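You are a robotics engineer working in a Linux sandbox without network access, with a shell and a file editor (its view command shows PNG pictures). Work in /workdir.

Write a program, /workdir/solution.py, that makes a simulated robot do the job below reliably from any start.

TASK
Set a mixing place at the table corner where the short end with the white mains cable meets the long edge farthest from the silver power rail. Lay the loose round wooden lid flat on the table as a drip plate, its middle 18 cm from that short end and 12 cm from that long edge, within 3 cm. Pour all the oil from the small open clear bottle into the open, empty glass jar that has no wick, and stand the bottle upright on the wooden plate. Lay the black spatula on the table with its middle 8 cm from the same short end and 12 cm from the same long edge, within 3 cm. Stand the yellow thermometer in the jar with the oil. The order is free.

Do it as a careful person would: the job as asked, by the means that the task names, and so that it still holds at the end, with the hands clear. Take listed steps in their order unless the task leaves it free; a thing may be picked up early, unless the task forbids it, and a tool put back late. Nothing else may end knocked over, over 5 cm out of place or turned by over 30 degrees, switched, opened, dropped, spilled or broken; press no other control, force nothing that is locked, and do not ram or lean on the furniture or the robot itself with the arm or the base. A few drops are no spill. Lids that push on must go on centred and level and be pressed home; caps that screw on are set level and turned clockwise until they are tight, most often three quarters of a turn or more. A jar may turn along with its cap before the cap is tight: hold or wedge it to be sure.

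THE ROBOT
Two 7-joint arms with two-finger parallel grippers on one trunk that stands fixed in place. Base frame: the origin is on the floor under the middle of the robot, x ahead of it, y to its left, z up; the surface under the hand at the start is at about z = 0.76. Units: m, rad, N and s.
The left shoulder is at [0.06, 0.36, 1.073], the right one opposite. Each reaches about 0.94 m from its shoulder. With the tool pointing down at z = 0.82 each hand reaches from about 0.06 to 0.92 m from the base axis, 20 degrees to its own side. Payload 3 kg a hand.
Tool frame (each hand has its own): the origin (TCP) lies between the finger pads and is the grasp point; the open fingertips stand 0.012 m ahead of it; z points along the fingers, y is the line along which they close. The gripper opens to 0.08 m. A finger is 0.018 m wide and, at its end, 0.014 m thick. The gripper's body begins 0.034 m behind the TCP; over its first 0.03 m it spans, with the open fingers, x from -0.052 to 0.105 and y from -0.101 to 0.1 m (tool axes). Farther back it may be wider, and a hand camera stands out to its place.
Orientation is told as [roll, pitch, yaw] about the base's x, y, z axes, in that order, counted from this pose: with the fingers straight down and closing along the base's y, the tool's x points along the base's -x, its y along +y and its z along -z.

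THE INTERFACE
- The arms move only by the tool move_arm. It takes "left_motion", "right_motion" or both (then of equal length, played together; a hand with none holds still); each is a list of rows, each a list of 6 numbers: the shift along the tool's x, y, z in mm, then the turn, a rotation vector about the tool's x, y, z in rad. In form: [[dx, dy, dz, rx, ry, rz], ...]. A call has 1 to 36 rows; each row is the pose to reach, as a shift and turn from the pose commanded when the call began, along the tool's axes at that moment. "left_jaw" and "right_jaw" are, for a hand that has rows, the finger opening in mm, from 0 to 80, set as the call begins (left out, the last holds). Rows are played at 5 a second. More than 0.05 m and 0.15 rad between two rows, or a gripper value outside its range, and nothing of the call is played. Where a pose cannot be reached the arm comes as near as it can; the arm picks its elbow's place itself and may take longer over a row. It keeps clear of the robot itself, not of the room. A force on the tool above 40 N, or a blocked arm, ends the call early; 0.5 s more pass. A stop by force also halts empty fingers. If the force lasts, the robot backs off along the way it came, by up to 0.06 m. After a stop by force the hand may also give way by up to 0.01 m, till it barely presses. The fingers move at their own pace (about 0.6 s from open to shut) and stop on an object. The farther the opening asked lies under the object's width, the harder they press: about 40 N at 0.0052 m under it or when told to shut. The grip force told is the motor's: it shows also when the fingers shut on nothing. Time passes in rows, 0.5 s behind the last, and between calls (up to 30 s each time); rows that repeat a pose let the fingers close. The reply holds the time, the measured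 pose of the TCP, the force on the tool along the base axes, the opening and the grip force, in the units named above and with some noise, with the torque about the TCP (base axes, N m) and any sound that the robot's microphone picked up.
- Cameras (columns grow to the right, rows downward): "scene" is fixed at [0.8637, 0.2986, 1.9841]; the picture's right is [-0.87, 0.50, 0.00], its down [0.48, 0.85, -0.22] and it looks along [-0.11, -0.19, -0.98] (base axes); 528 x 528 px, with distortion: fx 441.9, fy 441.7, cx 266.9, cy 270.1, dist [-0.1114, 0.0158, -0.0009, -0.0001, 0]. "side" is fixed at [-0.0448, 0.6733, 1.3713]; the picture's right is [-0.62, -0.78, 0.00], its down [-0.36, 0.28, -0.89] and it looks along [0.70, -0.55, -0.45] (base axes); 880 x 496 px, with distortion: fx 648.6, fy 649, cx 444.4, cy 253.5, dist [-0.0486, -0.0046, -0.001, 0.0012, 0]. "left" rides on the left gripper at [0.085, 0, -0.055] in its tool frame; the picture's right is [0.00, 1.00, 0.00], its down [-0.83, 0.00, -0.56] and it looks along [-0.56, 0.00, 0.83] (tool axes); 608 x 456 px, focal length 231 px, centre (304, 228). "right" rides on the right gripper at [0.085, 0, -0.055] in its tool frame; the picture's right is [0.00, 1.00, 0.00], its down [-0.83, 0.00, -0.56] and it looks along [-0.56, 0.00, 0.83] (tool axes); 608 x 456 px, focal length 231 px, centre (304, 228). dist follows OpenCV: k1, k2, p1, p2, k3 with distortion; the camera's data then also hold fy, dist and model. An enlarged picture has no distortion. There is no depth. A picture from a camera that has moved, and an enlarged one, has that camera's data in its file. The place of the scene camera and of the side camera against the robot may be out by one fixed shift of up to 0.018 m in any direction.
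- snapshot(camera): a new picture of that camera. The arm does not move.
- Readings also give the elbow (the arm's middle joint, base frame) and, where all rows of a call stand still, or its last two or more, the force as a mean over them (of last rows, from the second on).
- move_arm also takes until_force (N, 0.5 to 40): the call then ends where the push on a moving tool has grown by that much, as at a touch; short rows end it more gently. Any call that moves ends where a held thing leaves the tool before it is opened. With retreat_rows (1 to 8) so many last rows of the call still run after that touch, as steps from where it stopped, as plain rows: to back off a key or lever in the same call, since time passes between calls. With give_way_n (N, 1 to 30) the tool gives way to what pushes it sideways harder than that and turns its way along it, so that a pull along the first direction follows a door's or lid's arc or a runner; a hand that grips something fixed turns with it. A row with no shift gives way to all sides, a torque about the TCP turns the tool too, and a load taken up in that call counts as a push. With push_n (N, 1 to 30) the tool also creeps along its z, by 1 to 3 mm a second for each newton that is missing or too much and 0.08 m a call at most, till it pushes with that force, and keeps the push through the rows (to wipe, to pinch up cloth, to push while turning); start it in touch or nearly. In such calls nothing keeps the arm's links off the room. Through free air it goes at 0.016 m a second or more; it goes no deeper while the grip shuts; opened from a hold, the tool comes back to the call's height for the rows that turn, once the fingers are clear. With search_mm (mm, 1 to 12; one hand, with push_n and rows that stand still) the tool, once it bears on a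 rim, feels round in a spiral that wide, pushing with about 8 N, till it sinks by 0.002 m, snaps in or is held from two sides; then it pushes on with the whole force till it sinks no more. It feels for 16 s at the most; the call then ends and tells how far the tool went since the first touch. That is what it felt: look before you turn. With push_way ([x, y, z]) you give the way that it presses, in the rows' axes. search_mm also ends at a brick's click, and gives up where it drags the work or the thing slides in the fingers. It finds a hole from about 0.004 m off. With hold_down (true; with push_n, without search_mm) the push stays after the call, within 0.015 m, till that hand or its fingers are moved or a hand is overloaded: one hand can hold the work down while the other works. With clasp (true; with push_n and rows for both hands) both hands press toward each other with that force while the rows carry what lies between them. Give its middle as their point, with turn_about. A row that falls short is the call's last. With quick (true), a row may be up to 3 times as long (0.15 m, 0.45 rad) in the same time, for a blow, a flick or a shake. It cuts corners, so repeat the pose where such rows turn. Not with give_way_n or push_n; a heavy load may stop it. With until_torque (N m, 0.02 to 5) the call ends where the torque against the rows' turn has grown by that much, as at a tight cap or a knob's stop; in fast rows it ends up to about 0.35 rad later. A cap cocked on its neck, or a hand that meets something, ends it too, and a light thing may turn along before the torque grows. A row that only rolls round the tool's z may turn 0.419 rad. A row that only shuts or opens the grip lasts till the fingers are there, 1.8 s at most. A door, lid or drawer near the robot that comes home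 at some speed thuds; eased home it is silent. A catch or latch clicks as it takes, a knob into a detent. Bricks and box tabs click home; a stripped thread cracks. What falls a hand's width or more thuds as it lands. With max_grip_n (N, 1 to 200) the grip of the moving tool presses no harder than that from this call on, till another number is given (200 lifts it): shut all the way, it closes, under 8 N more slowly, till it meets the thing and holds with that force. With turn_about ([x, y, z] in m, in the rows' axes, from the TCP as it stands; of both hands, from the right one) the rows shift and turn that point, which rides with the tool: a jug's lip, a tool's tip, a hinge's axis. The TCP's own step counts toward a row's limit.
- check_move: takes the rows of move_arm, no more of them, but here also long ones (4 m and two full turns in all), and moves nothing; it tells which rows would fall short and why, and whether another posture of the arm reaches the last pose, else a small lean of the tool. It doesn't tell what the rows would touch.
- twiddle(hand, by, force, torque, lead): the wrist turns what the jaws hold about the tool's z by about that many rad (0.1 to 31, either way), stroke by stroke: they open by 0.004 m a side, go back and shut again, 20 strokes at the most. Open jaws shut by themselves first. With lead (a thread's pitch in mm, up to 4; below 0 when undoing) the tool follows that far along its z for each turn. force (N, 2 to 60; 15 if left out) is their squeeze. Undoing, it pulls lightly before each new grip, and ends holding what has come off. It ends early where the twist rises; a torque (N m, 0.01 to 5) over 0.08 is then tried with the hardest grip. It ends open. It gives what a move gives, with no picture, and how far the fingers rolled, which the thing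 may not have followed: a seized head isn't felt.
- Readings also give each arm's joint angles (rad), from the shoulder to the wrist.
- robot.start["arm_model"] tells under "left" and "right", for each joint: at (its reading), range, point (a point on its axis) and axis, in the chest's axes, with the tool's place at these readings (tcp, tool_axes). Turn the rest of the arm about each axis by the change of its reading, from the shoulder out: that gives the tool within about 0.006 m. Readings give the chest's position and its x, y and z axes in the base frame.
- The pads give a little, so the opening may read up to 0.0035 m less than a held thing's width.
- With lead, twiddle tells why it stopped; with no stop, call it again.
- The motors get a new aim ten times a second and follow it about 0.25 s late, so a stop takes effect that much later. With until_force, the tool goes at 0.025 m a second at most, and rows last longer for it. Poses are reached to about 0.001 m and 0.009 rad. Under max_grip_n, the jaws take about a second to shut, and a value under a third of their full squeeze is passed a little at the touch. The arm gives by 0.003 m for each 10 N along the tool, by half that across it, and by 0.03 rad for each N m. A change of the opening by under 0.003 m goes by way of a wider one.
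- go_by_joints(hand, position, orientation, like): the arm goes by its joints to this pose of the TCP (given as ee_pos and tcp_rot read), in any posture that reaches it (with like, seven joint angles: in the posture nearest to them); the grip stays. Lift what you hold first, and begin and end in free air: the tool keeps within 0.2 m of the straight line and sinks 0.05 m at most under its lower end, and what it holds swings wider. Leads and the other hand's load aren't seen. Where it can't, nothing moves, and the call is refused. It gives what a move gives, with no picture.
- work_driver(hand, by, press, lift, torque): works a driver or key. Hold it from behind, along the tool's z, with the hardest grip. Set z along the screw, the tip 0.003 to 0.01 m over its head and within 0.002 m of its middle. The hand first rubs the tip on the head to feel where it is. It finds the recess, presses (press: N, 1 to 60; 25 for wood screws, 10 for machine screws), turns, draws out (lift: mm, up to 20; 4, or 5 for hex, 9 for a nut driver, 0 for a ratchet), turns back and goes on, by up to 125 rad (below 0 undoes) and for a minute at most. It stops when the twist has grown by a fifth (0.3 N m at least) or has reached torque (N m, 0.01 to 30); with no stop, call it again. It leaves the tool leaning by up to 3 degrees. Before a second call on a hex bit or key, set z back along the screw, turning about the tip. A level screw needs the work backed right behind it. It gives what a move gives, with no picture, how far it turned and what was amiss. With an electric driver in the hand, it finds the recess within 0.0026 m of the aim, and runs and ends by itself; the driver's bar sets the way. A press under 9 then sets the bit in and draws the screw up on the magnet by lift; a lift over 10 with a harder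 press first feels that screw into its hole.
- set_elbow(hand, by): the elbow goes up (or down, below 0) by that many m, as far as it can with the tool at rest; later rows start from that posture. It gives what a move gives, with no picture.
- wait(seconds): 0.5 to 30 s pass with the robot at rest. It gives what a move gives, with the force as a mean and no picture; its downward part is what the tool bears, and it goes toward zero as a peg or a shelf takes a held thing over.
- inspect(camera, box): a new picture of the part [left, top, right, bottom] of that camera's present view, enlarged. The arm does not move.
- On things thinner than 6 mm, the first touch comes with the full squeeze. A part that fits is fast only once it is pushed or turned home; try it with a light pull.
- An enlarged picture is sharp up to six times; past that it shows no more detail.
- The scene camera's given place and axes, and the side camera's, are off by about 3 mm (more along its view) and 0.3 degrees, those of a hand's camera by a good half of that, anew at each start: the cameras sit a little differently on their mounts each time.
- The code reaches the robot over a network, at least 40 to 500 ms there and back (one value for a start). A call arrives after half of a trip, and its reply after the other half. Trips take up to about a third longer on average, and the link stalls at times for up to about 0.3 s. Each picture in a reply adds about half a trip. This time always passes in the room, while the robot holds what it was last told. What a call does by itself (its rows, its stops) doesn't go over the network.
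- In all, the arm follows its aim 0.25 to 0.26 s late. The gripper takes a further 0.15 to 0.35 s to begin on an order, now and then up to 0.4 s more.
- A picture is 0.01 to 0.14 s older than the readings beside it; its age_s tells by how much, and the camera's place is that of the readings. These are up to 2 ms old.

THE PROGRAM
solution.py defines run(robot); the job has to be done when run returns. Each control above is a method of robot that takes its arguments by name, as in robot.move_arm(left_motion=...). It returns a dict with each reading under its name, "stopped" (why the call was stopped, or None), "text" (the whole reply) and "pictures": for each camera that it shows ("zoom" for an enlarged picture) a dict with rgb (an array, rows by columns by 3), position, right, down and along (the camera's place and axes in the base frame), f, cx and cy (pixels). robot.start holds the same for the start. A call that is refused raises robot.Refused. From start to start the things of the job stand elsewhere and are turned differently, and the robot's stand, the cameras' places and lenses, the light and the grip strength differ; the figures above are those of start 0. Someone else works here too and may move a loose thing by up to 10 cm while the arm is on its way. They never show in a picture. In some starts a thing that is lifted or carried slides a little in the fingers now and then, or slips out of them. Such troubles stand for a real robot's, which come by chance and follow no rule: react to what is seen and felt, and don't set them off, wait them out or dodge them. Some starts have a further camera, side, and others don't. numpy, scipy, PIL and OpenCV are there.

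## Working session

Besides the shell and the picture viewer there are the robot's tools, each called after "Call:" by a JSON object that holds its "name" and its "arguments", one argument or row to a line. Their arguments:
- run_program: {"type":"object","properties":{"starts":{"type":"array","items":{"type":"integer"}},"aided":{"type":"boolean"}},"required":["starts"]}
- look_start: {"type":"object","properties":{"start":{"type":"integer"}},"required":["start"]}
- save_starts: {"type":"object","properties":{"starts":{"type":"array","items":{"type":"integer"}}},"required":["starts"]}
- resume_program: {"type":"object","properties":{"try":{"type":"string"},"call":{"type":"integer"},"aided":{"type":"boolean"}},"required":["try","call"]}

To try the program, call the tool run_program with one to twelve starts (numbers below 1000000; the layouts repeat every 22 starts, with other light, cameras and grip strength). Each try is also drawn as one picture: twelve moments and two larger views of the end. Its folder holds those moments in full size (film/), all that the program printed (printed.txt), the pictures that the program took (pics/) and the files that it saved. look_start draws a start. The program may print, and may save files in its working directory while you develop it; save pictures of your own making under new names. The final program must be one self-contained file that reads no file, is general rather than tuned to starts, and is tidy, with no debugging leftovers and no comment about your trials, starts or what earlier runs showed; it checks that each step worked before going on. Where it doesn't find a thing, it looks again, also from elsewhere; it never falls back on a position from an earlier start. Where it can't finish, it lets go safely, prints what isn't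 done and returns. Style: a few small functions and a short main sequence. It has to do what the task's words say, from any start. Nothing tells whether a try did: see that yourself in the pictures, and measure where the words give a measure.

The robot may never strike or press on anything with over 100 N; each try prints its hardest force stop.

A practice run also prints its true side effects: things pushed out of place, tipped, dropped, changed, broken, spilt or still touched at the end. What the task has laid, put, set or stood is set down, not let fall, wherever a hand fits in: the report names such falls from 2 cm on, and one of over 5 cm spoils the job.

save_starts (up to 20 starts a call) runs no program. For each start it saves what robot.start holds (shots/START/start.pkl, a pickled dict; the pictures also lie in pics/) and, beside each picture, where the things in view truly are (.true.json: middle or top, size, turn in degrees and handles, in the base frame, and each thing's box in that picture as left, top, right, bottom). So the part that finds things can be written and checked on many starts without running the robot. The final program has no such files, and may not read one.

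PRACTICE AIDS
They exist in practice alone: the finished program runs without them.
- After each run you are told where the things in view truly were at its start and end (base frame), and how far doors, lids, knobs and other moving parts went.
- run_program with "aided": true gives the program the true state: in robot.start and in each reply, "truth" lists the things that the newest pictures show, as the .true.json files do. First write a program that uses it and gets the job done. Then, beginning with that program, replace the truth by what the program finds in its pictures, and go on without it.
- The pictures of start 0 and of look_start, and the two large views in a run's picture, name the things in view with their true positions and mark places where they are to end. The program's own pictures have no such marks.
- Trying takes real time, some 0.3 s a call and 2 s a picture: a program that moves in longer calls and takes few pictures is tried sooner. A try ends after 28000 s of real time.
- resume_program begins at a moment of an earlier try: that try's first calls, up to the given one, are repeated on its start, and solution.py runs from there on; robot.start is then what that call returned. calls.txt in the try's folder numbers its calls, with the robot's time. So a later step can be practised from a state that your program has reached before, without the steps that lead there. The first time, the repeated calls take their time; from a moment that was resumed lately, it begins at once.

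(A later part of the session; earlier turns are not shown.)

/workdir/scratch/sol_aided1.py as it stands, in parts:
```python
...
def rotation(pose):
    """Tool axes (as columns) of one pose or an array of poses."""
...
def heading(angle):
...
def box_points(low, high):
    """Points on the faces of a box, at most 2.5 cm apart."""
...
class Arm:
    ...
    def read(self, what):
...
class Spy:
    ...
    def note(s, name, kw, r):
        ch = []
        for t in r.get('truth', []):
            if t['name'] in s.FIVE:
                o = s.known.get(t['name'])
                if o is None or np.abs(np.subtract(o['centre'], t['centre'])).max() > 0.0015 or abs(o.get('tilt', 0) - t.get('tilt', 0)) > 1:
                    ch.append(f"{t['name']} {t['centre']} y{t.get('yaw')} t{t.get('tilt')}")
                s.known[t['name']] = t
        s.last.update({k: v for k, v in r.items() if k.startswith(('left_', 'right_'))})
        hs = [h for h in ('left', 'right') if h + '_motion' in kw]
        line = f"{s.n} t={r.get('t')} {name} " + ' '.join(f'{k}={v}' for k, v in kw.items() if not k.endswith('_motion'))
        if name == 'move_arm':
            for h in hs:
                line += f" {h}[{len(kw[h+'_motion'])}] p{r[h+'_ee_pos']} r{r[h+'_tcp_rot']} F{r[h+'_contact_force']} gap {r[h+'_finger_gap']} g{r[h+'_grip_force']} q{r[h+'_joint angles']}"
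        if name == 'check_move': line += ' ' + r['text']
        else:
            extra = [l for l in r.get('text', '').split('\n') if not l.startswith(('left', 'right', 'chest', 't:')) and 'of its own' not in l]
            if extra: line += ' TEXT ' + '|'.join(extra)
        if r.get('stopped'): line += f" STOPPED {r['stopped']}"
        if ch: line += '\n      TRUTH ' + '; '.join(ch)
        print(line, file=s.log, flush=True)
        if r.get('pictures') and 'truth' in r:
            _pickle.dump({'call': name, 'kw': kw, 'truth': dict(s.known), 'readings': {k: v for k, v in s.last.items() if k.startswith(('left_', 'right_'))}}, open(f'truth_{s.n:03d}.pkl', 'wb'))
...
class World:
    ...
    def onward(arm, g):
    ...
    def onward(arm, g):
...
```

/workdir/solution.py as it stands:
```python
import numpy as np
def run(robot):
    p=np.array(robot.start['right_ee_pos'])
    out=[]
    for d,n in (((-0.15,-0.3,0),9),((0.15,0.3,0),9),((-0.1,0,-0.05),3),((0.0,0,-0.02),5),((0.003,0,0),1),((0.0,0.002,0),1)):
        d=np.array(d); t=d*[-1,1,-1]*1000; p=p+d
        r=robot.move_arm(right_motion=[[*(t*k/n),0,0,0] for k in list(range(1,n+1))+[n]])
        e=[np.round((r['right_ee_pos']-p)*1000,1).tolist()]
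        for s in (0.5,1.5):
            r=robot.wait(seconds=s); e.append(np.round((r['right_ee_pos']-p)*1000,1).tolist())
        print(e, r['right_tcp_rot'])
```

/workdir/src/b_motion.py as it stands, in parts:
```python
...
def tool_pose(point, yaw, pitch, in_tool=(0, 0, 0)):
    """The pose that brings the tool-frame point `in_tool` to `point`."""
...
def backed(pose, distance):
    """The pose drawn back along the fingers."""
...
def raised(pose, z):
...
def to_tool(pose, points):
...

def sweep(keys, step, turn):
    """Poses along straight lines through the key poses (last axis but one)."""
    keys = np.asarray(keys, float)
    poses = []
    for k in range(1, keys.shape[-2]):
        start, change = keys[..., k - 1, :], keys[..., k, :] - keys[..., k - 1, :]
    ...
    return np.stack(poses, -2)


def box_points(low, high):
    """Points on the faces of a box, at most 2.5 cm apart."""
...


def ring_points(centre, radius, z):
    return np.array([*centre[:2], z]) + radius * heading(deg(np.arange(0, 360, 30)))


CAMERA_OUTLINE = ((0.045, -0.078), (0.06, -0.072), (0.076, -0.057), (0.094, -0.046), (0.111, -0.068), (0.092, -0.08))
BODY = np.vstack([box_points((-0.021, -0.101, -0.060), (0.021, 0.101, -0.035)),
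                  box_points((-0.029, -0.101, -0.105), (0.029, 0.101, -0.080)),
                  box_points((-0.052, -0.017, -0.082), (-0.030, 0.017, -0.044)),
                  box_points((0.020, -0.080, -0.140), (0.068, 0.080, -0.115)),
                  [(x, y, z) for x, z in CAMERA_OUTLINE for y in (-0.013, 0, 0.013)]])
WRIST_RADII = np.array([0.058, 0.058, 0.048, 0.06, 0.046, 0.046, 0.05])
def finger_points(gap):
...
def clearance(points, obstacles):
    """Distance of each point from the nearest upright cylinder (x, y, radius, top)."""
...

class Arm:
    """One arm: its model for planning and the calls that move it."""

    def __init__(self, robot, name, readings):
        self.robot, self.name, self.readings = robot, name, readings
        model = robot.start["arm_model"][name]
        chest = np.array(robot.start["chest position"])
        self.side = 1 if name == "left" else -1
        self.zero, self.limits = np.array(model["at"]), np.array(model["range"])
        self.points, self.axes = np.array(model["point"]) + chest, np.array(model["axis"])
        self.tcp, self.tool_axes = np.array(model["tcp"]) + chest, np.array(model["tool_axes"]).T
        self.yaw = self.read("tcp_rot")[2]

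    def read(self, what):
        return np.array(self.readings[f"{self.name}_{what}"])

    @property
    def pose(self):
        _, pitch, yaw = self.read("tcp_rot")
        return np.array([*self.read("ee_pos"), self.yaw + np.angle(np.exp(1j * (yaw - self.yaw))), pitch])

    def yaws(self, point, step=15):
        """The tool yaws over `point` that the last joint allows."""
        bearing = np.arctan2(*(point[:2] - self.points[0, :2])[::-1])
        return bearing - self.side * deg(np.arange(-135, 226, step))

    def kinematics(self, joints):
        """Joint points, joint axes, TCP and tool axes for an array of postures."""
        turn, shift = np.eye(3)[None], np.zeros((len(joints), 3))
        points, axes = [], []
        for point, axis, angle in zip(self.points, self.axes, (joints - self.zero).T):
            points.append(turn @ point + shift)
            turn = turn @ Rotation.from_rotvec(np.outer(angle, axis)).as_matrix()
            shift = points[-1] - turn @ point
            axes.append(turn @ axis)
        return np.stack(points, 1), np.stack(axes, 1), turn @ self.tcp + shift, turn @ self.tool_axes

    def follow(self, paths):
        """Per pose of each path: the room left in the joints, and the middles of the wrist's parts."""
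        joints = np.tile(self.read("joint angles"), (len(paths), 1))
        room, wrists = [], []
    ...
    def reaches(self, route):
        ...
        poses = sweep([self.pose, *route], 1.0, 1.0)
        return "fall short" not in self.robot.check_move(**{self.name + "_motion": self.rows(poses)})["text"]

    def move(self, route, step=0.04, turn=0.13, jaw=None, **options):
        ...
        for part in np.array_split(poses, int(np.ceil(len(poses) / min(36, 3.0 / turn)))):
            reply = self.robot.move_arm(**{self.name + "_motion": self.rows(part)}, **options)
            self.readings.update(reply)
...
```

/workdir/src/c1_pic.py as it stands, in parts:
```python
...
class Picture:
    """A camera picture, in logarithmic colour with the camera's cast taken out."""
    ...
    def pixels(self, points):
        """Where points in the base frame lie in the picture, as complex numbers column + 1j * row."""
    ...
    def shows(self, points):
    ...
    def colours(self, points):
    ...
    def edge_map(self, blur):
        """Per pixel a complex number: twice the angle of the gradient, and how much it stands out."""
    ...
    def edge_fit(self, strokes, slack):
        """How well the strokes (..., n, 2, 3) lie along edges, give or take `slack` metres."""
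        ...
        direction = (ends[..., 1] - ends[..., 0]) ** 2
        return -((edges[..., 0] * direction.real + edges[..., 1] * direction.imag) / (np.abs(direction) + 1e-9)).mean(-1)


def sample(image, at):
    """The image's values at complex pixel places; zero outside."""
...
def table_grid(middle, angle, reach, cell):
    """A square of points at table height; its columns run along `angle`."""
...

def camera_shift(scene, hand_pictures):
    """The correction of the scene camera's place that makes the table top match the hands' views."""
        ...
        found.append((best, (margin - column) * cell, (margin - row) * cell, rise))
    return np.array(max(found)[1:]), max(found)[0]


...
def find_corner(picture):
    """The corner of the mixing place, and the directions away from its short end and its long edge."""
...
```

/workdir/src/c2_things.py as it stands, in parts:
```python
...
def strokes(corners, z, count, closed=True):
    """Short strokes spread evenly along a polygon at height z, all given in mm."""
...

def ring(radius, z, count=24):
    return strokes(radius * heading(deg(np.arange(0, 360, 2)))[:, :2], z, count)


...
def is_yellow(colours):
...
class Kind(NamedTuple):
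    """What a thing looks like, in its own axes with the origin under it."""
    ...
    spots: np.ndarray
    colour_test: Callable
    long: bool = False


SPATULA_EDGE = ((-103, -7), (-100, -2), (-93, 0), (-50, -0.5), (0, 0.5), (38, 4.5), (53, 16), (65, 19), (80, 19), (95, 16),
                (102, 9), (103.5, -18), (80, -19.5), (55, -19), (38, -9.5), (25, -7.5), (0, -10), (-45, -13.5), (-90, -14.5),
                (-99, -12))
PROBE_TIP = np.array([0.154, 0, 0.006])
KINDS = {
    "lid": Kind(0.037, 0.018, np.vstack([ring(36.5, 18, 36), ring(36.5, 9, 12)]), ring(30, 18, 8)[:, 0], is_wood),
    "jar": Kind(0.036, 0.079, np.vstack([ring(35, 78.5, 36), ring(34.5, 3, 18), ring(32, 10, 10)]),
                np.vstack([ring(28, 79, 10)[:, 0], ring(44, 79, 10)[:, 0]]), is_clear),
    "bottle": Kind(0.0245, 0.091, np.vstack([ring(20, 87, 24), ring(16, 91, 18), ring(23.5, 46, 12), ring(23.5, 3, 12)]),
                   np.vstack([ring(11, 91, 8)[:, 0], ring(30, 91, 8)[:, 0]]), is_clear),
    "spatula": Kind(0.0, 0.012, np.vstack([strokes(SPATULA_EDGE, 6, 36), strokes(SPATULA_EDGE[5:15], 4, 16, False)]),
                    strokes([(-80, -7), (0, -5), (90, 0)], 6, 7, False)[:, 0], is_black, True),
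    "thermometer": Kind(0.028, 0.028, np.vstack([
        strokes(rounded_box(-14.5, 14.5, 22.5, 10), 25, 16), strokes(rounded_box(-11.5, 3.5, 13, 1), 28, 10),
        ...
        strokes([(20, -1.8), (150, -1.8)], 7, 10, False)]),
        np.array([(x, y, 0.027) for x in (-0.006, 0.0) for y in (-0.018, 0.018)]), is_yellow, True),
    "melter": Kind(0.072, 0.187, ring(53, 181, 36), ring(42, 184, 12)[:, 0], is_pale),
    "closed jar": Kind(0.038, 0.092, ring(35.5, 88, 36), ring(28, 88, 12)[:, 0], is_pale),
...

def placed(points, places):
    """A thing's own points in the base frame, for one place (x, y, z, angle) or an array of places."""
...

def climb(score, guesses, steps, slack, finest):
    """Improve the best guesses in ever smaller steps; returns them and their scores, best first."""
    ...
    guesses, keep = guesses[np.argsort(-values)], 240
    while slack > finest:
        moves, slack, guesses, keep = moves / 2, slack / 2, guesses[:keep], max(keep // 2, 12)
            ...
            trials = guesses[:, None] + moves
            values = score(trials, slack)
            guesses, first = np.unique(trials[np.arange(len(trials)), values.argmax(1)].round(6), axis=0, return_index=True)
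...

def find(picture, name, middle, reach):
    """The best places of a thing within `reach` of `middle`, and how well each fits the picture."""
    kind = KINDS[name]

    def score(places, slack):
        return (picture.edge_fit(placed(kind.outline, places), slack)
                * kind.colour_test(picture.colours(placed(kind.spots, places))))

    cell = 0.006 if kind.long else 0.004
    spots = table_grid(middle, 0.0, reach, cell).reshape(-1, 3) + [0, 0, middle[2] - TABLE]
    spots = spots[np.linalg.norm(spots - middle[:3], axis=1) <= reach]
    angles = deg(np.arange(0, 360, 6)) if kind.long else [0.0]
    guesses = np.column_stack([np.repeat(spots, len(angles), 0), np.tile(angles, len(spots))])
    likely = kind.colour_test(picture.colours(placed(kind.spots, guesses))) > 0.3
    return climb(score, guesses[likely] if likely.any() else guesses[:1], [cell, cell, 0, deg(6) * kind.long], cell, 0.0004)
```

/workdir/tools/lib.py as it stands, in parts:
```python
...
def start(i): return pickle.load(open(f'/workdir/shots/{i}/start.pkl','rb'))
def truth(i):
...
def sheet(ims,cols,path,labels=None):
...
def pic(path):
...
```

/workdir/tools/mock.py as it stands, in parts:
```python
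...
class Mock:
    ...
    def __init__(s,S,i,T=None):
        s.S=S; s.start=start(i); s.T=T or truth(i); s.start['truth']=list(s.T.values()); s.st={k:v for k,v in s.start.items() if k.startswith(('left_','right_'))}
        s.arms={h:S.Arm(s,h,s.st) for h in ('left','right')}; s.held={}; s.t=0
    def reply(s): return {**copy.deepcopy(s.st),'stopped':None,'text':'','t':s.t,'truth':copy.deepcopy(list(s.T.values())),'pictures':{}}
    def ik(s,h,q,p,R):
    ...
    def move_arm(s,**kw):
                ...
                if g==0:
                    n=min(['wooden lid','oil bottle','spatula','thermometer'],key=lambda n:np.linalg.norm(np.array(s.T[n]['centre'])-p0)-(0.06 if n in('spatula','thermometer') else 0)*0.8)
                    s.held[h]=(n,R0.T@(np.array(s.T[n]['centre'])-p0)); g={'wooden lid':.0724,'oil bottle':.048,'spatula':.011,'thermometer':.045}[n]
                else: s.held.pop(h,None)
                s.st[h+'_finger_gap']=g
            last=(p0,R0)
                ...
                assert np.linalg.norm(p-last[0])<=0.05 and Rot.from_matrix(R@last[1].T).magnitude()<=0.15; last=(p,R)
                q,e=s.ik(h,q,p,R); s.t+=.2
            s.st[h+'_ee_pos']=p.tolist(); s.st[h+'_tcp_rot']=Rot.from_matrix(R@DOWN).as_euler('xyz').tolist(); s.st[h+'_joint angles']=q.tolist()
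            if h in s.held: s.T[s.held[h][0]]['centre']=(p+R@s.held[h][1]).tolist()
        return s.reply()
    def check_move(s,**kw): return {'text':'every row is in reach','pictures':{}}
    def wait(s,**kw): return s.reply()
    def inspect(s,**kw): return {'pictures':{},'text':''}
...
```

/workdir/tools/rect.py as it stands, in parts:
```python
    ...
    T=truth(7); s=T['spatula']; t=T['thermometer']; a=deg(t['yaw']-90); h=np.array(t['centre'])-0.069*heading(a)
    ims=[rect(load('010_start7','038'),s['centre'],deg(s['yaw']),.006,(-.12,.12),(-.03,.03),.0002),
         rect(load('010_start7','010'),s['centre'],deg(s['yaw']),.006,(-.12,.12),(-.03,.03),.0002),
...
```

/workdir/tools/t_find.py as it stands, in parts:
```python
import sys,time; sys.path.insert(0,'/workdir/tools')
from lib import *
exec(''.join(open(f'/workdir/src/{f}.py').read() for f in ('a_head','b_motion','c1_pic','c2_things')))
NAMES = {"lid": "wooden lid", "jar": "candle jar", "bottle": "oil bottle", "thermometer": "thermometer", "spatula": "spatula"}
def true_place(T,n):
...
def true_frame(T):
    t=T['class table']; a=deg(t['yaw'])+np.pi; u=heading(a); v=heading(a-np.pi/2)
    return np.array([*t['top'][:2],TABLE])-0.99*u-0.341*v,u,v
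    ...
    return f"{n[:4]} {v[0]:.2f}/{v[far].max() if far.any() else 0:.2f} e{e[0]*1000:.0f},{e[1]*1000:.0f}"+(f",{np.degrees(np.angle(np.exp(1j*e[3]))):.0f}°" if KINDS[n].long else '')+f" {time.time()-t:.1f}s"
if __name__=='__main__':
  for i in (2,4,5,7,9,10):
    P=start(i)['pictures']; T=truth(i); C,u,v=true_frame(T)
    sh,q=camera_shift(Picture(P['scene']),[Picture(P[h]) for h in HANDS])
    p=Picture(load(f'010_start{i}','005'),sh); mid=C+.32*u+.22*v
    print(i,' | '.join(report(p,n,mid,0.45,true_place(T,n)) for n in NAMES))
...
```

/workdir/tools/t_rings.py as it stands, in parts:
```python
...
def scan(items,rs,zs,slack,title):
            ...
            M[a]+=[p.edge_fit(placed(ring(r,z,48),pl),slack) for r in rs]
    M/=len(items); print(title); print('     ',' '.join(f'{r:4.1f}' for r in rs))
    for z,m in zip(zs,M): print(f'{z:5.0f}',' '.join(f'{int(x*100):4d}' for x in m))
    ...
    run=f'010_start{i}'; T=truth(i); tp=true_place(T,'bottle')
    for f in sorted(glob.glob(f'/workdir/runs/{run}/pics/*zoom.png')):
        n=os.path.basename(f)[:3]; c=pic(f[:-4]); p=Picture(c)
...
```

View /workdir/view/a.png

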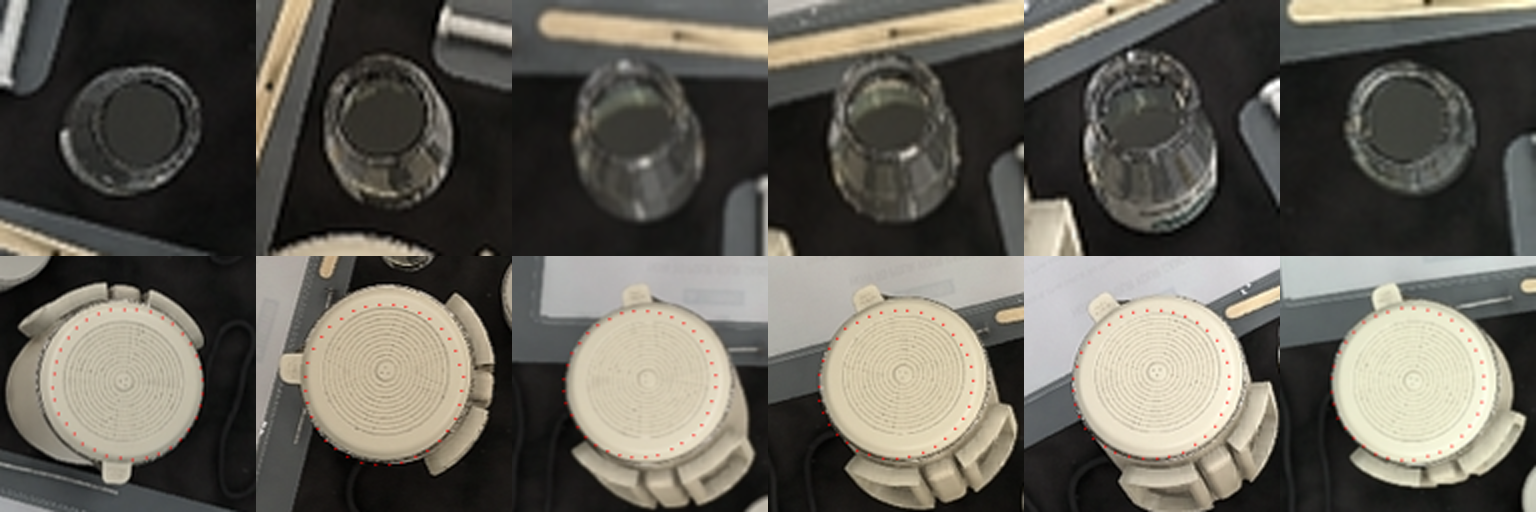

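```bash
cd /workdir && python3 - <<'E'
s=open('src/c2_things.py').read()
s=s.replace('''def ring(radius, z, count=24):
    return strokes(radius * heading(deg(np.arange(0, 360, 2)))[:, :2], z, count)
''','''def ring(radius, z, count, span=180):
    """Strokes along a circle, to `span` degrees on both sides of the x axis."""
    return strokes(radius * heading(deg(np.linspace(-span, span, 181)))[:, :2], z, count, False)


def flanks(radius, heights):
    """Strokes along both sides of an upright cylinder that is seen from its x side."""
    return np.vstack([strokes([(-1, y), (1, y)], z, 1, False) for z in heights for y in (-radius, radius)])
''')
a=s.index('    "lid": Kind('); b=s.index('    "spatula": Kind(')
s=s[:a]+'''    "lid": Kind(0.037, 0.018, np.vstack([ring(36.5, 18, 36), ring(36.5, 9, 10, 80)]), ring(30, 18, 8)[:, 0], is_wood),
    "jar": Kind(0.036, 0.079, np.vstack([ring(35, 78.5, 36), ring(35, 2, 14, 85), flanks(35.5, range(15, 70, 12))]),
                np.vstack([ring(28, 79, 10)[:, 0], ring(44, 79, 10)[:, 0]]), is_clear),
    "bottle": Kind(0.0245, 0.091, np.vstack([ring(20, 86, 24), ring(17, 78, 14), ring(24, 2, 14, 85),
                                             flanks(24.5, range(10, 50, 9))]),
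                   np.vstack([ring(11, 91, 8)[:, 0], ring(30, 91, 8)[:, 0]]), is_clear),
'''+s[b:]
s=s.replace('ring(53, 181, 36), ring(42, 184, 12)','ring(58, 175, 36), ring(46, 184, 12)').replace('Kind(0.072, 0.187','Kind(0.075, 0.187')
s=s.replace('''    def score(places, slack):
        return (picture''','''    def score(places, slack):
        if not kind.long:
            places = places + np.arctan2(*(picture.position[:2] - places[..., :2]).T[::-1]).T[..., None] * [0, 0, 0, 1]
        return (picture''')
s=s.replace("cell = 0.006 if kind.long else 0.004","cell = 0.007 if kind.long else 0.004").replace("np.arange(0, 360, 6))","np.arange(0, 360, 7.5))").replace("deg(6) * kind.long], cell, 0.0004)","deg(7.5) * kind.long], cell, 0.0004)")
s=s.replace("values = score(trials, slack)","values = score(trials, max(slack, 0.001))")
open('src/c2_things.py','w').write(s)
E
python3 tools/t_find.py; python3 tools/t_rings.py | head -8
```

```text
2 lid 1.11/0.00 e1,-1 0.1s | jar 0.95/0.51 e0,-0 0.6s | bott 0.87/0.57 e4,-1 0.5s | ther 0.89/0.00 e1,-0,1° 0.6s | spat 1.10/0.66 e2,-0,-0° 4.0s
    melter [(0.427, 0.452, 0.96), (0.633, 0.367, 0.92), (0.594, 0.358, 0.54)]
    closed jar [(0.216, 0.373, 1.06), (0.521, 0.358, 1.03)]
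4 lid 1.10/0.00 e0,0 0.1s | jar 0.86/0.60 e-1,1 0.6s | bott 0.89/0.55 e-1,2 0.5s | ther 0.82/0.00 e0,2,2° 0.5s | spat 1.07/0.62 e1,1,-0° 4.1s
    melter [(0.425, 0.448, 1.01), (0.631, 0.365, 0.93), (0.494, 0.129, 0.42), (0.221, 0.398, 0.4)]
    closed jar [(0.227, 0.388, 1.05), (0.52, 0.357, 1.05), (0.322, 0.043, 0.67)]
5 lid 1.07/0.00 e4,1 0.1s | jar 1.00/0.50 e0,1 0.6s | bott 0.65/0.58 e2,1 0.5s | ther 0.85/0.00 e3,4,3° 0.6s | spat 1.08/0.59 e2,3,0° 4.0s
    melter [(0.429, 0.452, 0.99), (0.636, 0.362, 0.88), (0.515, 0.108, 0.41), (0.245, 0.365, 0.41)]
    closed jar [(0.24, 0.375, 1.07), (0.523, 0.358, 1.02), (0.718, 0.529, 0.65)]
7 lid 1.05/0.00 e2,-1 0.1s | jar 1.02/0.51 e-1,-1 0.6s | bott 0.75/0.50 e1,-1 0.5s | ther 0.82/0.00 e1,2,2° 0.6s | spat 1.07/0.66 e2,1,0° 4.1s
    melter [(0.427, 0.453, 1.0), (0.632, 0.367, 0.89)]
    closed jar [(0.241, 0.382, 1.05), (0.523, 0.358, 1.0)]
9 lid 1.04/0.00 e3,-2 0.1s | jar 0.92/0.48 e-1,-1 0.6s | bott 0.82/0.52 e1,-1 0.5s | ther 0.82/0.00 e1,2,-2° 0.6s | spat 1.04/0.67 e1,-1,0° 3.5s
    melter [(0.631, 0.366, 0.96), (0.425, 0.453, 0.91), (0.259, 0.394, 0.43), (0.531, 0.137, 0.42)]
    closed jar [(0.244, 0.388, 1.04), (0.522, 0.358, 1.01), (0.345, 0.044, 0.89)]
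10 lid 1.10/0.00 e-1,1 0.1s | jar 1.01/0.49 e-1,-0 0.5s | bott 0.88/0.50 e-2,-1 0.5s | ther 0.85/0.00 e-0,-0,1° 0.6s | spat 1.04/0.60 e0,-0,-0° 3.4s
    melter [(0.424, 0.45, 1.02), (0.629, 0.365, 0.91)]
    closed jar [(0.518, 0.355, 1.19), (0.226, 0.375, 1.06)]
2 059 0.38 0.82 [1.7 0.5]
2 061 0.22 0.73 [ 2.2 -0.3]
4 061 0.37 0.78 [2.5 1.3]
4 063 0.21 0.72 [ 0.8 -1. ]
7 060 0.38 0.81 [-0.8  1.3]
7 062 0.21 0.68 [1.8 1.7]
9 061 0.38 0.87 [1.8 2. ]
9 063 0.22 0.74 [2.3 1.7]
```

```bash
cd /workdir && cat > tools/t_rings2.py <<'E'
import sys; sys.path.insert(0,'/workdir/tools')
from t_find import *
ims=[]
for i in (2,4,7,9):
    run=f'010_start{i}'; T=truth(i); tp=true_place(T,'bottle')
    for f in sorted(glob.glob(f'/workdir/runs/{run}/pics/*zoom.png')):
        n=os.path.basename(f)[:3]; c=pic(f[:-4]); p=Picture(c)
        d=np.linalg.norm(p.position-tp[:3])
        if 50<int(n)<70 and d<0.19:
            g,v=find(p,'bottle',tp[:3],0.008); print(i,n,round(d,3),v[0].round(2),((g[0]-tp)*1000).round(1)[:2], p.position[2]-TABLE)
            im=c['rgb'].copy()
            for r,z,col in ((20.5,87,(255,0,0)),(16.5,91,(0,255,0)),(16,78,(0,128,255))):
              for q in p.pixels(placed(ring(r,z,40)[:,0],tp)): cv2.circle(im,(int(q.real),int(q.imag)),1,col,-1)
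            ims.append(im[30:430,100:510])
            rs=np.arange(12,23,0.5); print(' '.join(f'{r:4.1f}' for r in rs)); print(' '.join(f'{int(100*p.edge_fit(placed(ring(r,88,48),g[0]),0.0003)):4d}' for r in rs))
sheet(ims,4,'/workdir/view/a.png')
E
python3 tools/t_rings2.py
```

```text
2 065 0.176 0.84 [ 1.2 -0.3] 0.1754
12.0 12.5 13.0 13.5 14.0 14.5 15.0 15.5 16.0 16.5 17.0 17.5 18.0 18.5 19.0 19.5 20.0 20.5 21.0 21.5 22.0 22.5
  44   44   49   59   59   68   60   60   63   67   61   68   55   57   74   82   70   71   58   32   31   17
4 067 0.177 0.82 [3.  1.5] 0.1765
12.0 12.5 13.0 13.5 14.0 14.5 15.0 15.5 16.0 16.5 17.0 17.5 18.0 18.5 19.0 19.5 20.0 20.5 21.0 21.5 22.0 22.5
  41   32   41   50   54   51   44   51   74   73   68   65   62   67   55   65   85   79   47   35   24   19
7 066 0.177 0.84 [0.2 1. ] 0.1764
12.0 12.5 13.0 13.5 14.0 14.5 15.0 15.5 16.0 16.5 17.0 17.5 18.0 18.5 19.0 19.5 20.0 20.5 21.0 21.5 22.0 22.5
  40   44   46   52   59   65   50   58   65   72   54   59   66   58   56   65   81   60   44   41   33   22
9 067 0.176 0.89 [3.3 2. ] 0.17589999999999995
12.0 12.5 13.0 13.5 14.0 14.5 15.0 15.5 16.0 16.5 17.0 17.5 18.0 18.5 19.0 19.5 20.0 20.5 21.0 21.5 22.0 22.5
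  34   42   37   43   52   61   56   55   61   71   62   55   57   49   51   73   85   79   78   57   24   38
```

View /workdir/view/a.png

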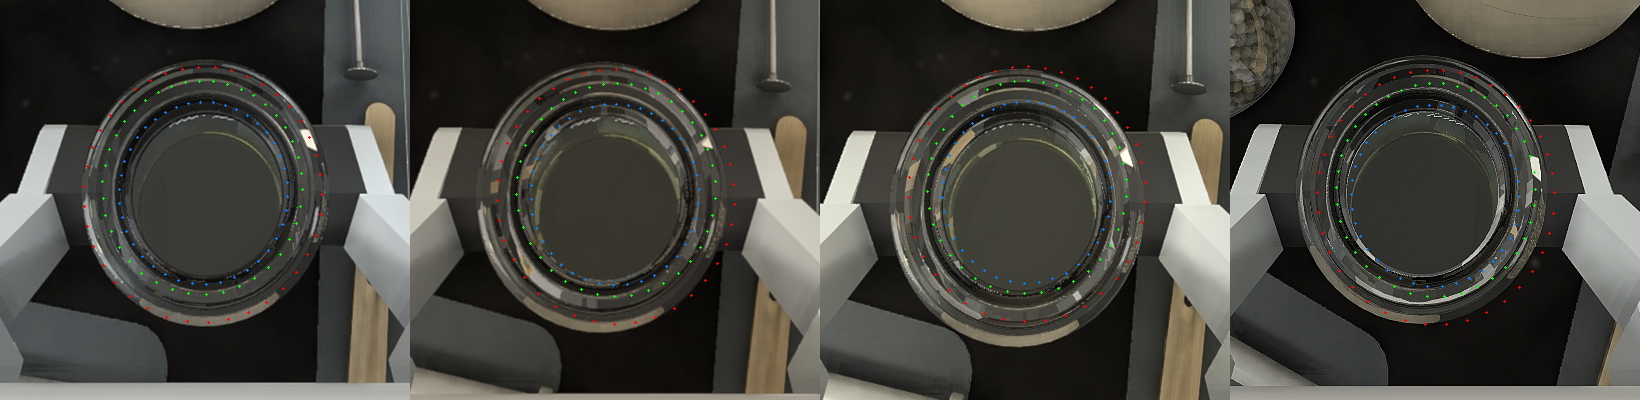

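```bash
cd /workdir && cat > tools/t_sym.py <<'E'
import sys; sys.path.insert(0,'/workdir/tools')
from t_find import *
def sideways_offset(picture, pose, gap):
    """How far a hand camera sits to the right of its given place, told by the mirror image of the fingers."""
    finger = box_points((-0.01, gap / 2, -0.025), (0.01, gap / 2 + 0.02, 0.012))
    finger = np.array([(x, gap / 2 + y, z) for x in (0.009,) for y in np.arange(-0.002, 0.02, 0.0004) for z in np.arange(-0.022, 0.014, 0.0004)])
    edges, offsets = picture.edge_map(0.7), np.arange(-0.006, 0.006, 0.0001)
    turn = rotation(pose).T
    def seen(points): return sample(edges, picture.pixels(points @ turn + pose[:3]))
    fits = [(seen(finger - [0, o, 0]) * seen(finger * [1, -1, 1] - [0, o, 0]) * [1, -1]).sum(-1).mean() for o in offsets]
    return offsets[np.argmax(fits)], max(fits), np.median(fits)
for run,i in (('010_start2',2),('010_start4',4),('010_start7',7),('010_start9',9),('009_start0',0),('009_start1',1),('009_start8',8)):
    S=start(i); pose=np.array([*S['right_ee_pos'],S['right_tcp_rot'][2],S['right_tcp_rot'][1]])
    o=sideways_offset(Picture(S['pictures']['right']),pose,0.08); tp=true_place(truth(i),'lid'); out=[]
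    for f in sorted(glob.glob(f'/workdir/runs/{run}/pics/0[012]*zoom.png')):
        p=Picture(pic(f[:-4])); d=np.linalg.norm(p.position-tp[:3])
        if d<0.36 and p.shows(tp[:3]):
            g,v=find(p,'lid',tp[:3],0.02); e=(g[0]-tp)[:3]; out.append(f'{os.path.basename(f)[:3]} d{d:.2f} fit {v[0]:.2f} lat {1000*e@p.axes[:,0]:.1f} fwd {1000*e@np.cross(p.axes[:,0],[0,0,1]):.1f}')
    print(i,'offset %.1f (%.2f/%.2f)'%(o[0]*1000,o[1],o[2]),out[:2])
O=[]
for i in range(40):
    S=start(i)
    for h in HANDS:
        pose=np.array([*S[h+'_ee_pos'],S[h+'_tcp_rot'][2],S[h+'_tcp_rot'][1]]); O.append(sideways_offset(Picture(S['pictures'][h]),pose,S[h+'_finger_gap']))
O=np.array(O); print(np.round(O[:,0]*1000,1), O[:,1].min(), O[:,2].max())
E
python3 tools/t_sym.py
```

```text
2 offset 0.0 (0.15/0.02) ['018 d0.33 fit 1.11 lat 0.0 fwd 0.7', '021 d0.16 fit 1.00 lat 0.0 fwd 1.0']
4 offset 1.3 (0.14/0.03) ['018 d0.34 fit 1.10 lat -0.8 fwd 1.0', '021 d0.16 fit 0.97 lat -1.1 fwd 1.7']
7 offset 1.1 (0.16/0.03) ['018 d0.34 fit 1.07 lat -0.3 fwd 1.2', '021 d0.16 fit 0.80 lat -0.4 fwd 2.2']
9 offset 1.9 (0.17/0.03) ['019 d0.34 fit 1.11 lat -1.5 fwd 0.7', '022 d0.16 fit 0.96 lat -1.5 fwd 0.7']
0 offset 0.2 (0.19/0.03) ['006 d0.34 fit 1.08 lat 0.6 fwd -1.2', '009 d0.16 fit 0.90 lat 0.3 fwd -1.2']
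1 offset 1.0 (0.14/0.03) ['006 d0.32 fit 1.01 lat -1.8 fwd 1.7', '009 d0.15 fit 0.67 lat -3.1 fwd 3.9']
8 offset 3.2 (0.14/0.04) ['006 d0.33 fit 1.08 lat -2.7 fwd -0.2', '009 d0.16 fit 0.73 lat -2.8 fwd 0.6']
[-0.9  0.2 -1.3  1.  -1.3  0.  -0.4 -0.2 -2.   1.4 -2.9 -0.3  0.3 -1.4
 -0.2  1.1  0.3  3.2  0.7  1.9 -0.9 -0.2 -1.4  0.6  0.   0.2  0.9 -1.2
  0.7  0.5  0.1  0.  -0.6 -0.2 -0.2 -0.1  1.1 -0.6  0.6  0.4  0.2 -0.3
 -0.7 -0.1 -0.6  1.1  0.5 -0.3  2.  -1.2  0.  -0.8 -0.4  0.2 -1.6  0.
 -0.1 -1.4 -0.1 -0.6 -1.4  0.7 -0.6 -0.5  0.9 -0.1  0.  -0.2 -1.9  0.3
 -0.9  0.2  2.   0.4 -0.6 -1.2 -0.3  0.3 -1.7  0.8] 0.11741008703187751 0.09088533064567861
```

```bash
cd /workdir && cat > tools/t_lid.py <<'E'
import sys; sys.path.insert(0,'/workdir/tools')
from t_find import *
ims=[];M=0
rs=np.arange(35,38.6,0.5); zs=np.arange(6,23,1.5)
for run,i in (('010_start2',2),('010_start4',4),('010_start7',7),('010_start9',9),('009_start0',0),('009_start1',1),('009_start8',8)):
    tp=true_place(truth(i),'lid'); L=[]
    for f in sorted(glob.glob(f'/workdir/runs/{run}/pics/0[012]*zoom.png')):
        c=pic(f[:-4]); p=Picture(c); d=np.linalg.norm(p.position-tp[:3])
        if d<0.36 and p.shows(tp[:3]): L.append((c,p))
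    g,v=find(L[0][1],'lid',tp[:3],0.02); c,p=L[1]; pl=g[0].copy(); pl[3]=np.arctan2(*(p.position[:2]-pl[:2])[::-1])
    im=c['rgb'].copy()
    for r,z,col,sp in ((36.5,18,(255,0,0),180),(36.5,9,(0,255,0),80)):
        for q in p.pixels(placed(ring(r,z,30,sp).mean(1),pl)): cv2.circle(im,(int(q.real),int(q.imag)),1,col,-1)
    ims.append(im[70:410,100:510])
    best=[]
    for z in (16,17,18,19,20):
      for r in (36,36.5,37,37.5):
        for zl in (8,10,12):
          o=np.vstack([ring(r,z,36),ring(r,zl,10,80)])
          G=pl+np.array([(x,y,0,0) for x in np.arange(-.003,.0031,.0005) for y in np.arange(-.003,.0031,.0005)])
          best.append((p.edge_fit(placed(o,G),0.001).max().round(2).item(),z,r,zl))
    print(i,sorted(best)[::-1][:4])
sheet(ims[2:6],4,'/workdir/view/a.png')
E
python3 tools/t_lid.py
```

```text
2 [(1.01, 20, 36, 12), (1.01, 19, 36.5, 12), (1.01, 18, 36.5, 12), (1.01, 18, 36.5, 10)]
4 [(1.02, 18, 37, 12), (1.02, 16, 37.5, 10), (1.01, 19, 36.5, 12), (1.01, 18, 37, 10)]
7 [(1.03, 19, 37, 12), (1.03, 18, 37.5, 12), (1.03, 18, 37.5, 10), (1.02, 20, 37, 12)]
9 [(1.0, 16, 37.5, 8), (0.99, 20, 36, 12), (0.99, 19, 36.5, 12), (0.99, 18, 37, 12)]
0 [(1.01, 18, 36, 12), (1.0, 16, 36.5, 10), (1.0, 16, 36.5, 8), (0.99, 18, 36, 10)]
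1 [(1.01, 19, 37.5, 12), (0.99, 20, 37, 12), (0.97, 19, 37, 12), (0.97, 18, 37.5, 10)]
8 [(1.04, 20, 37, 12), (1.04, 19, 37.5, 12), (1.04, 18, 37.5, 12), (1.04, 18, 37.5, 10)]
```

View /workdir/view/a.png

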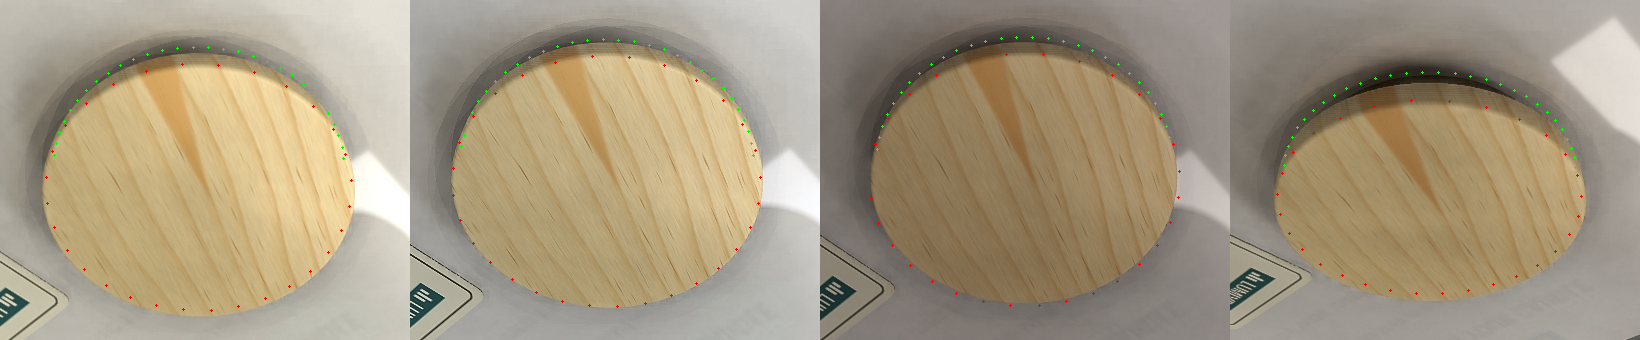

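```bash
cd /workdir && cat > src/a_head.py <<'E'
"""Set a mixing place: drip plate, spatula, oil poured into the jar, thermometer stood in it.

A pose is (x, y, z, yaw, pitch) of the tool in the base frame. The fingers always close level;
with a positive pitch they lean towards the side of the hand camera.
A place is (x, y, z, angle) of a thing's foot. A hold is the tool's pose in the axes of the thing.
"""
import itertools
from typing import Callable, NamedTuple

import cv2
import numpy as np
from scipy.spatial.transform import Rotation

TABLE = 0.76
SAFE = TABLE + 0.27
HANDS = ("left", "right")
DOWN = np.diag([-1.0, 1.0, -1.0])
UP = np.array([0.0, 0.0, 1.0, 0.0, 0.0])
deg = np.radians


class Trouble(Exception):
    """A step did not work as planned."""


E
python3 - <<'E'
s=open('src/b_motion.py').read()
s=s.replace('''def sweep(keys''','''def from_tool(pose, points):
    """Tool-frame points in the base frame, for one pose or an array of poses."""
    return points @ rotation(pose).swapaxes(-1, -2) + pose[..., None, :3]


def placed(points, places):
    """A thing's own points in the base frame, for one place or an array of places."""
    places = np.asarray(places, float)
    places = places.reshape(*places.shape[:-1], *[1] * (points.ndim - 1), 4)
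    flat = (points[..., 0] + 1j * points[..., 1]) * np.exp(1j * places[..., 3])
    return np.stack([flat.real + places[..., 0], flat.imag + places[..., 1], points[..., 2] + places[..., 2]], -1)


def posed(hold, place):
    """The pose of the tool when it holds a thing at this place."""
    return np.array([*placed(hold[:3], place), hold[3] + place[3], hold[4]])


def apart(a, b):
    return np.hypot(a[..., 0] - b[..., 0], a[..., 1] - b[..., 1])


def wrapped(angle):
    return np.angle(np.exp(1j * angle))


def sweep(keys''')
a=s.index('def ring_points'); b=s.index('CAMERA_OUTLINE =')
s=s[:a]+s[b:]
s=s[:s.index('class Arm:')]+'''class Arm:
    """One arm: its model for planning and the calls that move it."""

    def __init__(self, robot, name, readings):
        self.robot, self.name, self.readings = robot, name, readings
        model = robot.start["arm_model"][name]
        chest = np.array(robot.start["chest position"])
        self.side = 1 if name == "left" else -1
        self.zero, self.limits = np.array(model["at"]), np.array(model["range"])
        self.points, self.axes = np.array(model["point"]) + chest, np.array(model["axis"])
        self.tcp, self.tool_axes = np.array(model["tcp"]) + chest, np.array(model["tool_axes"]).T
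        self.take_up_aim(0.0)
        self.first_pose = self.pose

    def read(self, what):
        return np.array(self.readings[f"{self.name}_{what}"])

    def take_up_aim(self, yaw_near):
        """Take the measured pose for the commanded one, as the robot does at a stop."""
        _, pitch, yaw = turn = self.read("tcp_rot")
        self.aim = np.array([*self.read("ee_pos"), yaw_near + wrapped(yaw - yaw_near), pitch])
        self.aim_axes = Rotation.from_euler("xyz", turn).as_matrix() @ DOWN

    @property
    def pose(self):
        return np.array([*self.read("ee_pos"), *self.aim[3:]])

    @property
    def holding(self):
        return self.read("grip_force") > 5 and self.read("finger_gap") > 0.004

    def yaws(self, point):
        """The tool yaws over `point` that the last joint allows."""
        bearing = np.arctan2(*(point[:2] - self.points[0, :2])[::-1])
        return bearing - self.side * deg(np.arange(-135, 226, 15))

    def kinematics(self, joints):
        """Joint points, joint axes, TCP and tool axes for an array of postures."""
        turn, shift = np.eye(3)[None], np.zeros((len(joints), 3))
        points, axes = [], []
        for point, axis, angle in zip(self.points, self.axes, (joints - self.zero).T):
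            points.append(turn @ point + shift)
            turn = turn @ Rotation.from_rotvec(np.outer(angle, axis)).as_matrix()
            shift = points[-1] - turn @ point
            axes.append(turn @ axis)
        return np.stack(points, 1), np.stack(axes, 1), turn @ self.tcp + shift, turn @ self.tool_axes

    def step_to(self, goals, joints):
        """Postures for poses near the given ones, the room left in their joints and the parts of their wrists."""
        goal_axes = rotation(goals)
        for _ in range(4):
            points, axes, tcp, tool = self.kinematics(joints)
            twist = Rotation.from_matrix(goal_axes @ tool.transpose(0, 2, 1)).as_rotvec()
            miss = np.hstack([goals[:, :3] - tcp, 0.3 * twist])
            jacobian = np.concatenate([np.cross(axes, tcp[:, None] - points), 0.3 * axes], 2)
            inverse = jacobian @ np.linalg.inv(jacobian.transpose(0, 2, 1) @ jacobian + 2e-4 * np.eye(6))
            drift = -0.05 * joints * [0, 0, 1, 0, 0, 0, 0]
            rest = miss - np.einsum("nji,nj->ni", jacobian, drift)
            joints = joints + np.clip(drift + np.einsum("nji,ni->nj", inverse, rest), -0.4, 0.4)
            joints = np.clip(joints, *self.limits.T)
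        room = np.minimum(joints - self.limits[:, 0], self.limits[:, 1] - joints).min(1)
        room = np.where(np.linalg.norm(miss, axis=1) < 0.004, np.minimum(room, joints[:, 3] - 0.45), -1)
        wrist, forearm, bulge = points[:, 5], points[:, 3] - points[:, 5], -self.side * 0.075 * axes[:, 5]
        parts = [wrist, wrist + bulge, wrist + bulge + 0.25 * forearm, wrist + 0.5 * forearm,
                 *(tcp - back * tool[:, :, 2] for back in (0.14, 0.19, 0.24))]
        return joints, room, np.stack(parts, 1)

    def judge(self, routes, joints, obstacles, gap, load=None):
        """How cramped each route of key poses is, and its last posture; infinite if blocked or out of reach.

        The load, as points in the tool's axes, is checked over the first five key poses.
        """
        paths = np.concatenate([routes[:, :1], sweep(routes, 0.045, 0.25)], 1)
        joints, alive = np.tile(joints, (len(paths), 1)), np.arange(len(paths))
        room, wrists = np.zeros(paths.shape[:2]), np.zeros((*paths.shape[:2], len(WRIST_RADII), 3))
        for k in range(paths.shape[1]):
            if len(alive):
                joints[alive], room[alive, k], wrists[alive, k] = self.step_to(paths[alive, k], joints[alive])
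                alive = alive[room[alive, k] > np.minimum(0.06, room[alive, 0] - 0.02)]
        cost, loaded = np.full(len(routes), np.inf), 1 + sweep(routes[:, :5], 0.045, 0.25).shape[1]
        for i in alive:
            body = from_tool(paths[i], BODY)
            free = np.min([clearance(body, obstacles).min(1), body[..., 2].min(1) - TABLE + 0.005,
                           clearance(from_tool(paths[i], finger_points(gap)), obstacles).min(1) + 0.004,
                           (np.minimum(clearance(wrists[i], obstacles), wrists[i, ..., 2] - TABLE) - WRIST_RADII).min(1)], 0)
            if load is not None:
                free[:loaded] = np.minimum(free[:loaded], clearance(from_tool(paths[i, :loaded], load), obstacles).min(1))
            if free.min() > min(0.004, free[0] - 0.002):
                cost[i] = 10 * max(0, 1 - free.min() / 0.03) ** 2 + 8 * max(0, 1 - room[i].min() / 0.5) ** 2
        travel = np.abs(np.diff(routes, axis=1))
        return cost + 0.2 * travel[..., 3].sum(1) + np.hypot(travel[..., 0], travel[..., 1]).sum(1), joints

    def rows(self, poses):
        """The poses as shifts and turns from the commanded pose, in the tool's axes."""
        shifts = (poses[:, :3] - self.aim[:3]) @ self.aim_axes * 1000
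        return np.hstack([shifts, Rotation.from_matrix(self.aim_axes.T @ rotation(poses)).as_rotvec()]).tolist()

    def reaches(self, route):
        """Whether the robot itself finds the whole route within reach."""
        rows = self.rows(sweep([self.aim, *route], 1.0, 1.0))
        return "fall short" not in self.robot.check_move(**{self.name + "_motion": rows})["text"]

    def move(self, route, step=0.035, turn=0.12, jaw=None, **options):
        """Go through the key poses. Returns why the robot stopped early, or None."""
        poses = sweep([self.aim, *route, route[-1]], step, turn)
        if jaw is not None:
            options[self.name + "_jaw"] = 1000 * jaw
        for part in np.array_split(poses, int(np.ceil(len(poses) / min(36, 3.0 / turn)))):
            reply = self.robot.move_arm(**{self.name + "_motion": self.rows(part)}, **options)
            self.readings.update(reply)
            turned = Rotation.from_matrix(DOWN @ rotation(part).swapaxes(1, 2)) * Rotation.from_euler("xyz", self.read("tcp_rot"))
            misses = np.linalg.norm(part[:, :3] - self.read("ee_pos"), axis=1) + 0.2 * turned.magnitude()
            if reply["stopped"] or misses[-1] > 0.018:
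                self.take_up_aim(part[misses.argmin(), 3])
                return reply["stopped"] or "out of reach"
            self.aim, self.aim_axes = part[-1].copy(), rotation(part[-1])
        return None

    def go(self, route, **options):
        """Go through the key poses in free air; raises Trouble unless the last one is reached."""
        stopped = self.move(route, **options)
        if stopped:
            raise Trouble(f"the {self.name} hand did not get there: {stopped}")

    def settle(self, pose):
        """Go to a pose close by slowly, and let later moves make up for what it is missed by."""
        self.go([pose], step=0.005)
        self.aim[:3] = self.read("ee_pos")

    def grip(self, gap, force=200):
        """Set the fingers and return the opening that they reach."""
        self.readings.update(self.robot.move_arm(**{
            self.name + "_motion": [[0] * 6] * 7, self.name + "_jaw": 1000 * gap, "max_grip_n": force}))
        return float(self.read("finger_gap"))

    def withdraw(self, gap):
        """Open the fingers, ease them off what they held and rise."""
        self.grip(gap)
        self.go([backed(self.aim, 0.021)], step=0.003)
        away = backed(self.aim, 0.04)
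        self.go([away, raised(away, SAFE)], step=0.02)


'''
open('src/b_motion.py','w').write(s)

s=open('src/c2_things.py').read()
a=s.index('def placed('); b=s.index('def climb(')
s=s[:a]+s[b:]
a=s.index('def find(')
s=s[:a]+'''def find(picture, name, middle, reach):
    """The likely places of a thing within `reach` of `middle` and how well they fit, best first."""
    kind = KINDS[name]

    def score(places, slack):
        if not kind.long:
            places = places.copy()
            places[..., 3] = np.arctan2(picture.position[1] - places[..., 1], picture.position[0] - places[..., 0])
        return (picture.edge_fit(placed(kind.outline, places), slack)
                * kind.colour_test(picture.colours(placed(kind.spots, places))))

    cell, turn = (0.007, deg(7.5)) if kind.long else (0.004, 0.0)
    spots = table_grid(middle, 0.0, reach, cell).reshape(-1, 3) + [0, 0, middle[2] - TABLE]
    spots = spots[apart(spots, middle) <= reach]
    angles = np.arange(-np.pi, np.pi, turn) if turn else [0.0]
    guesses = np.column_stack([np.repeat(spots, len(angles), 0), np.tile(angles, len(spots))])
    guesses = guesses[kind.colour_test(picture.colours(placed(kind.spots, guesses))) > 0.3]
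    if not len(guesses):
        return []
    rise = 0.003 if np.linalg.norm(picture.position - middle[:3]) < 0.25 else 0
    found = []
    for place, fit in zip(*climb(score, guesses, [cell, cell, rise, turn], cell)):
        if all(apart(place, other) > 0.02 for other, _ in found):
            found.append((np.array([*place[:2], middle[2], place[3]]), fit))
    return found


def find_hold(picture, pose, name, hold):
    """The hold on a thing as the hand camera shows it, and how well it fits."""
    def score(holds, slack):
        def fit(outline):
            in_tool = (outline.reshape(-1, 3) - holds[..., None, :3]) @ rotation(holds)
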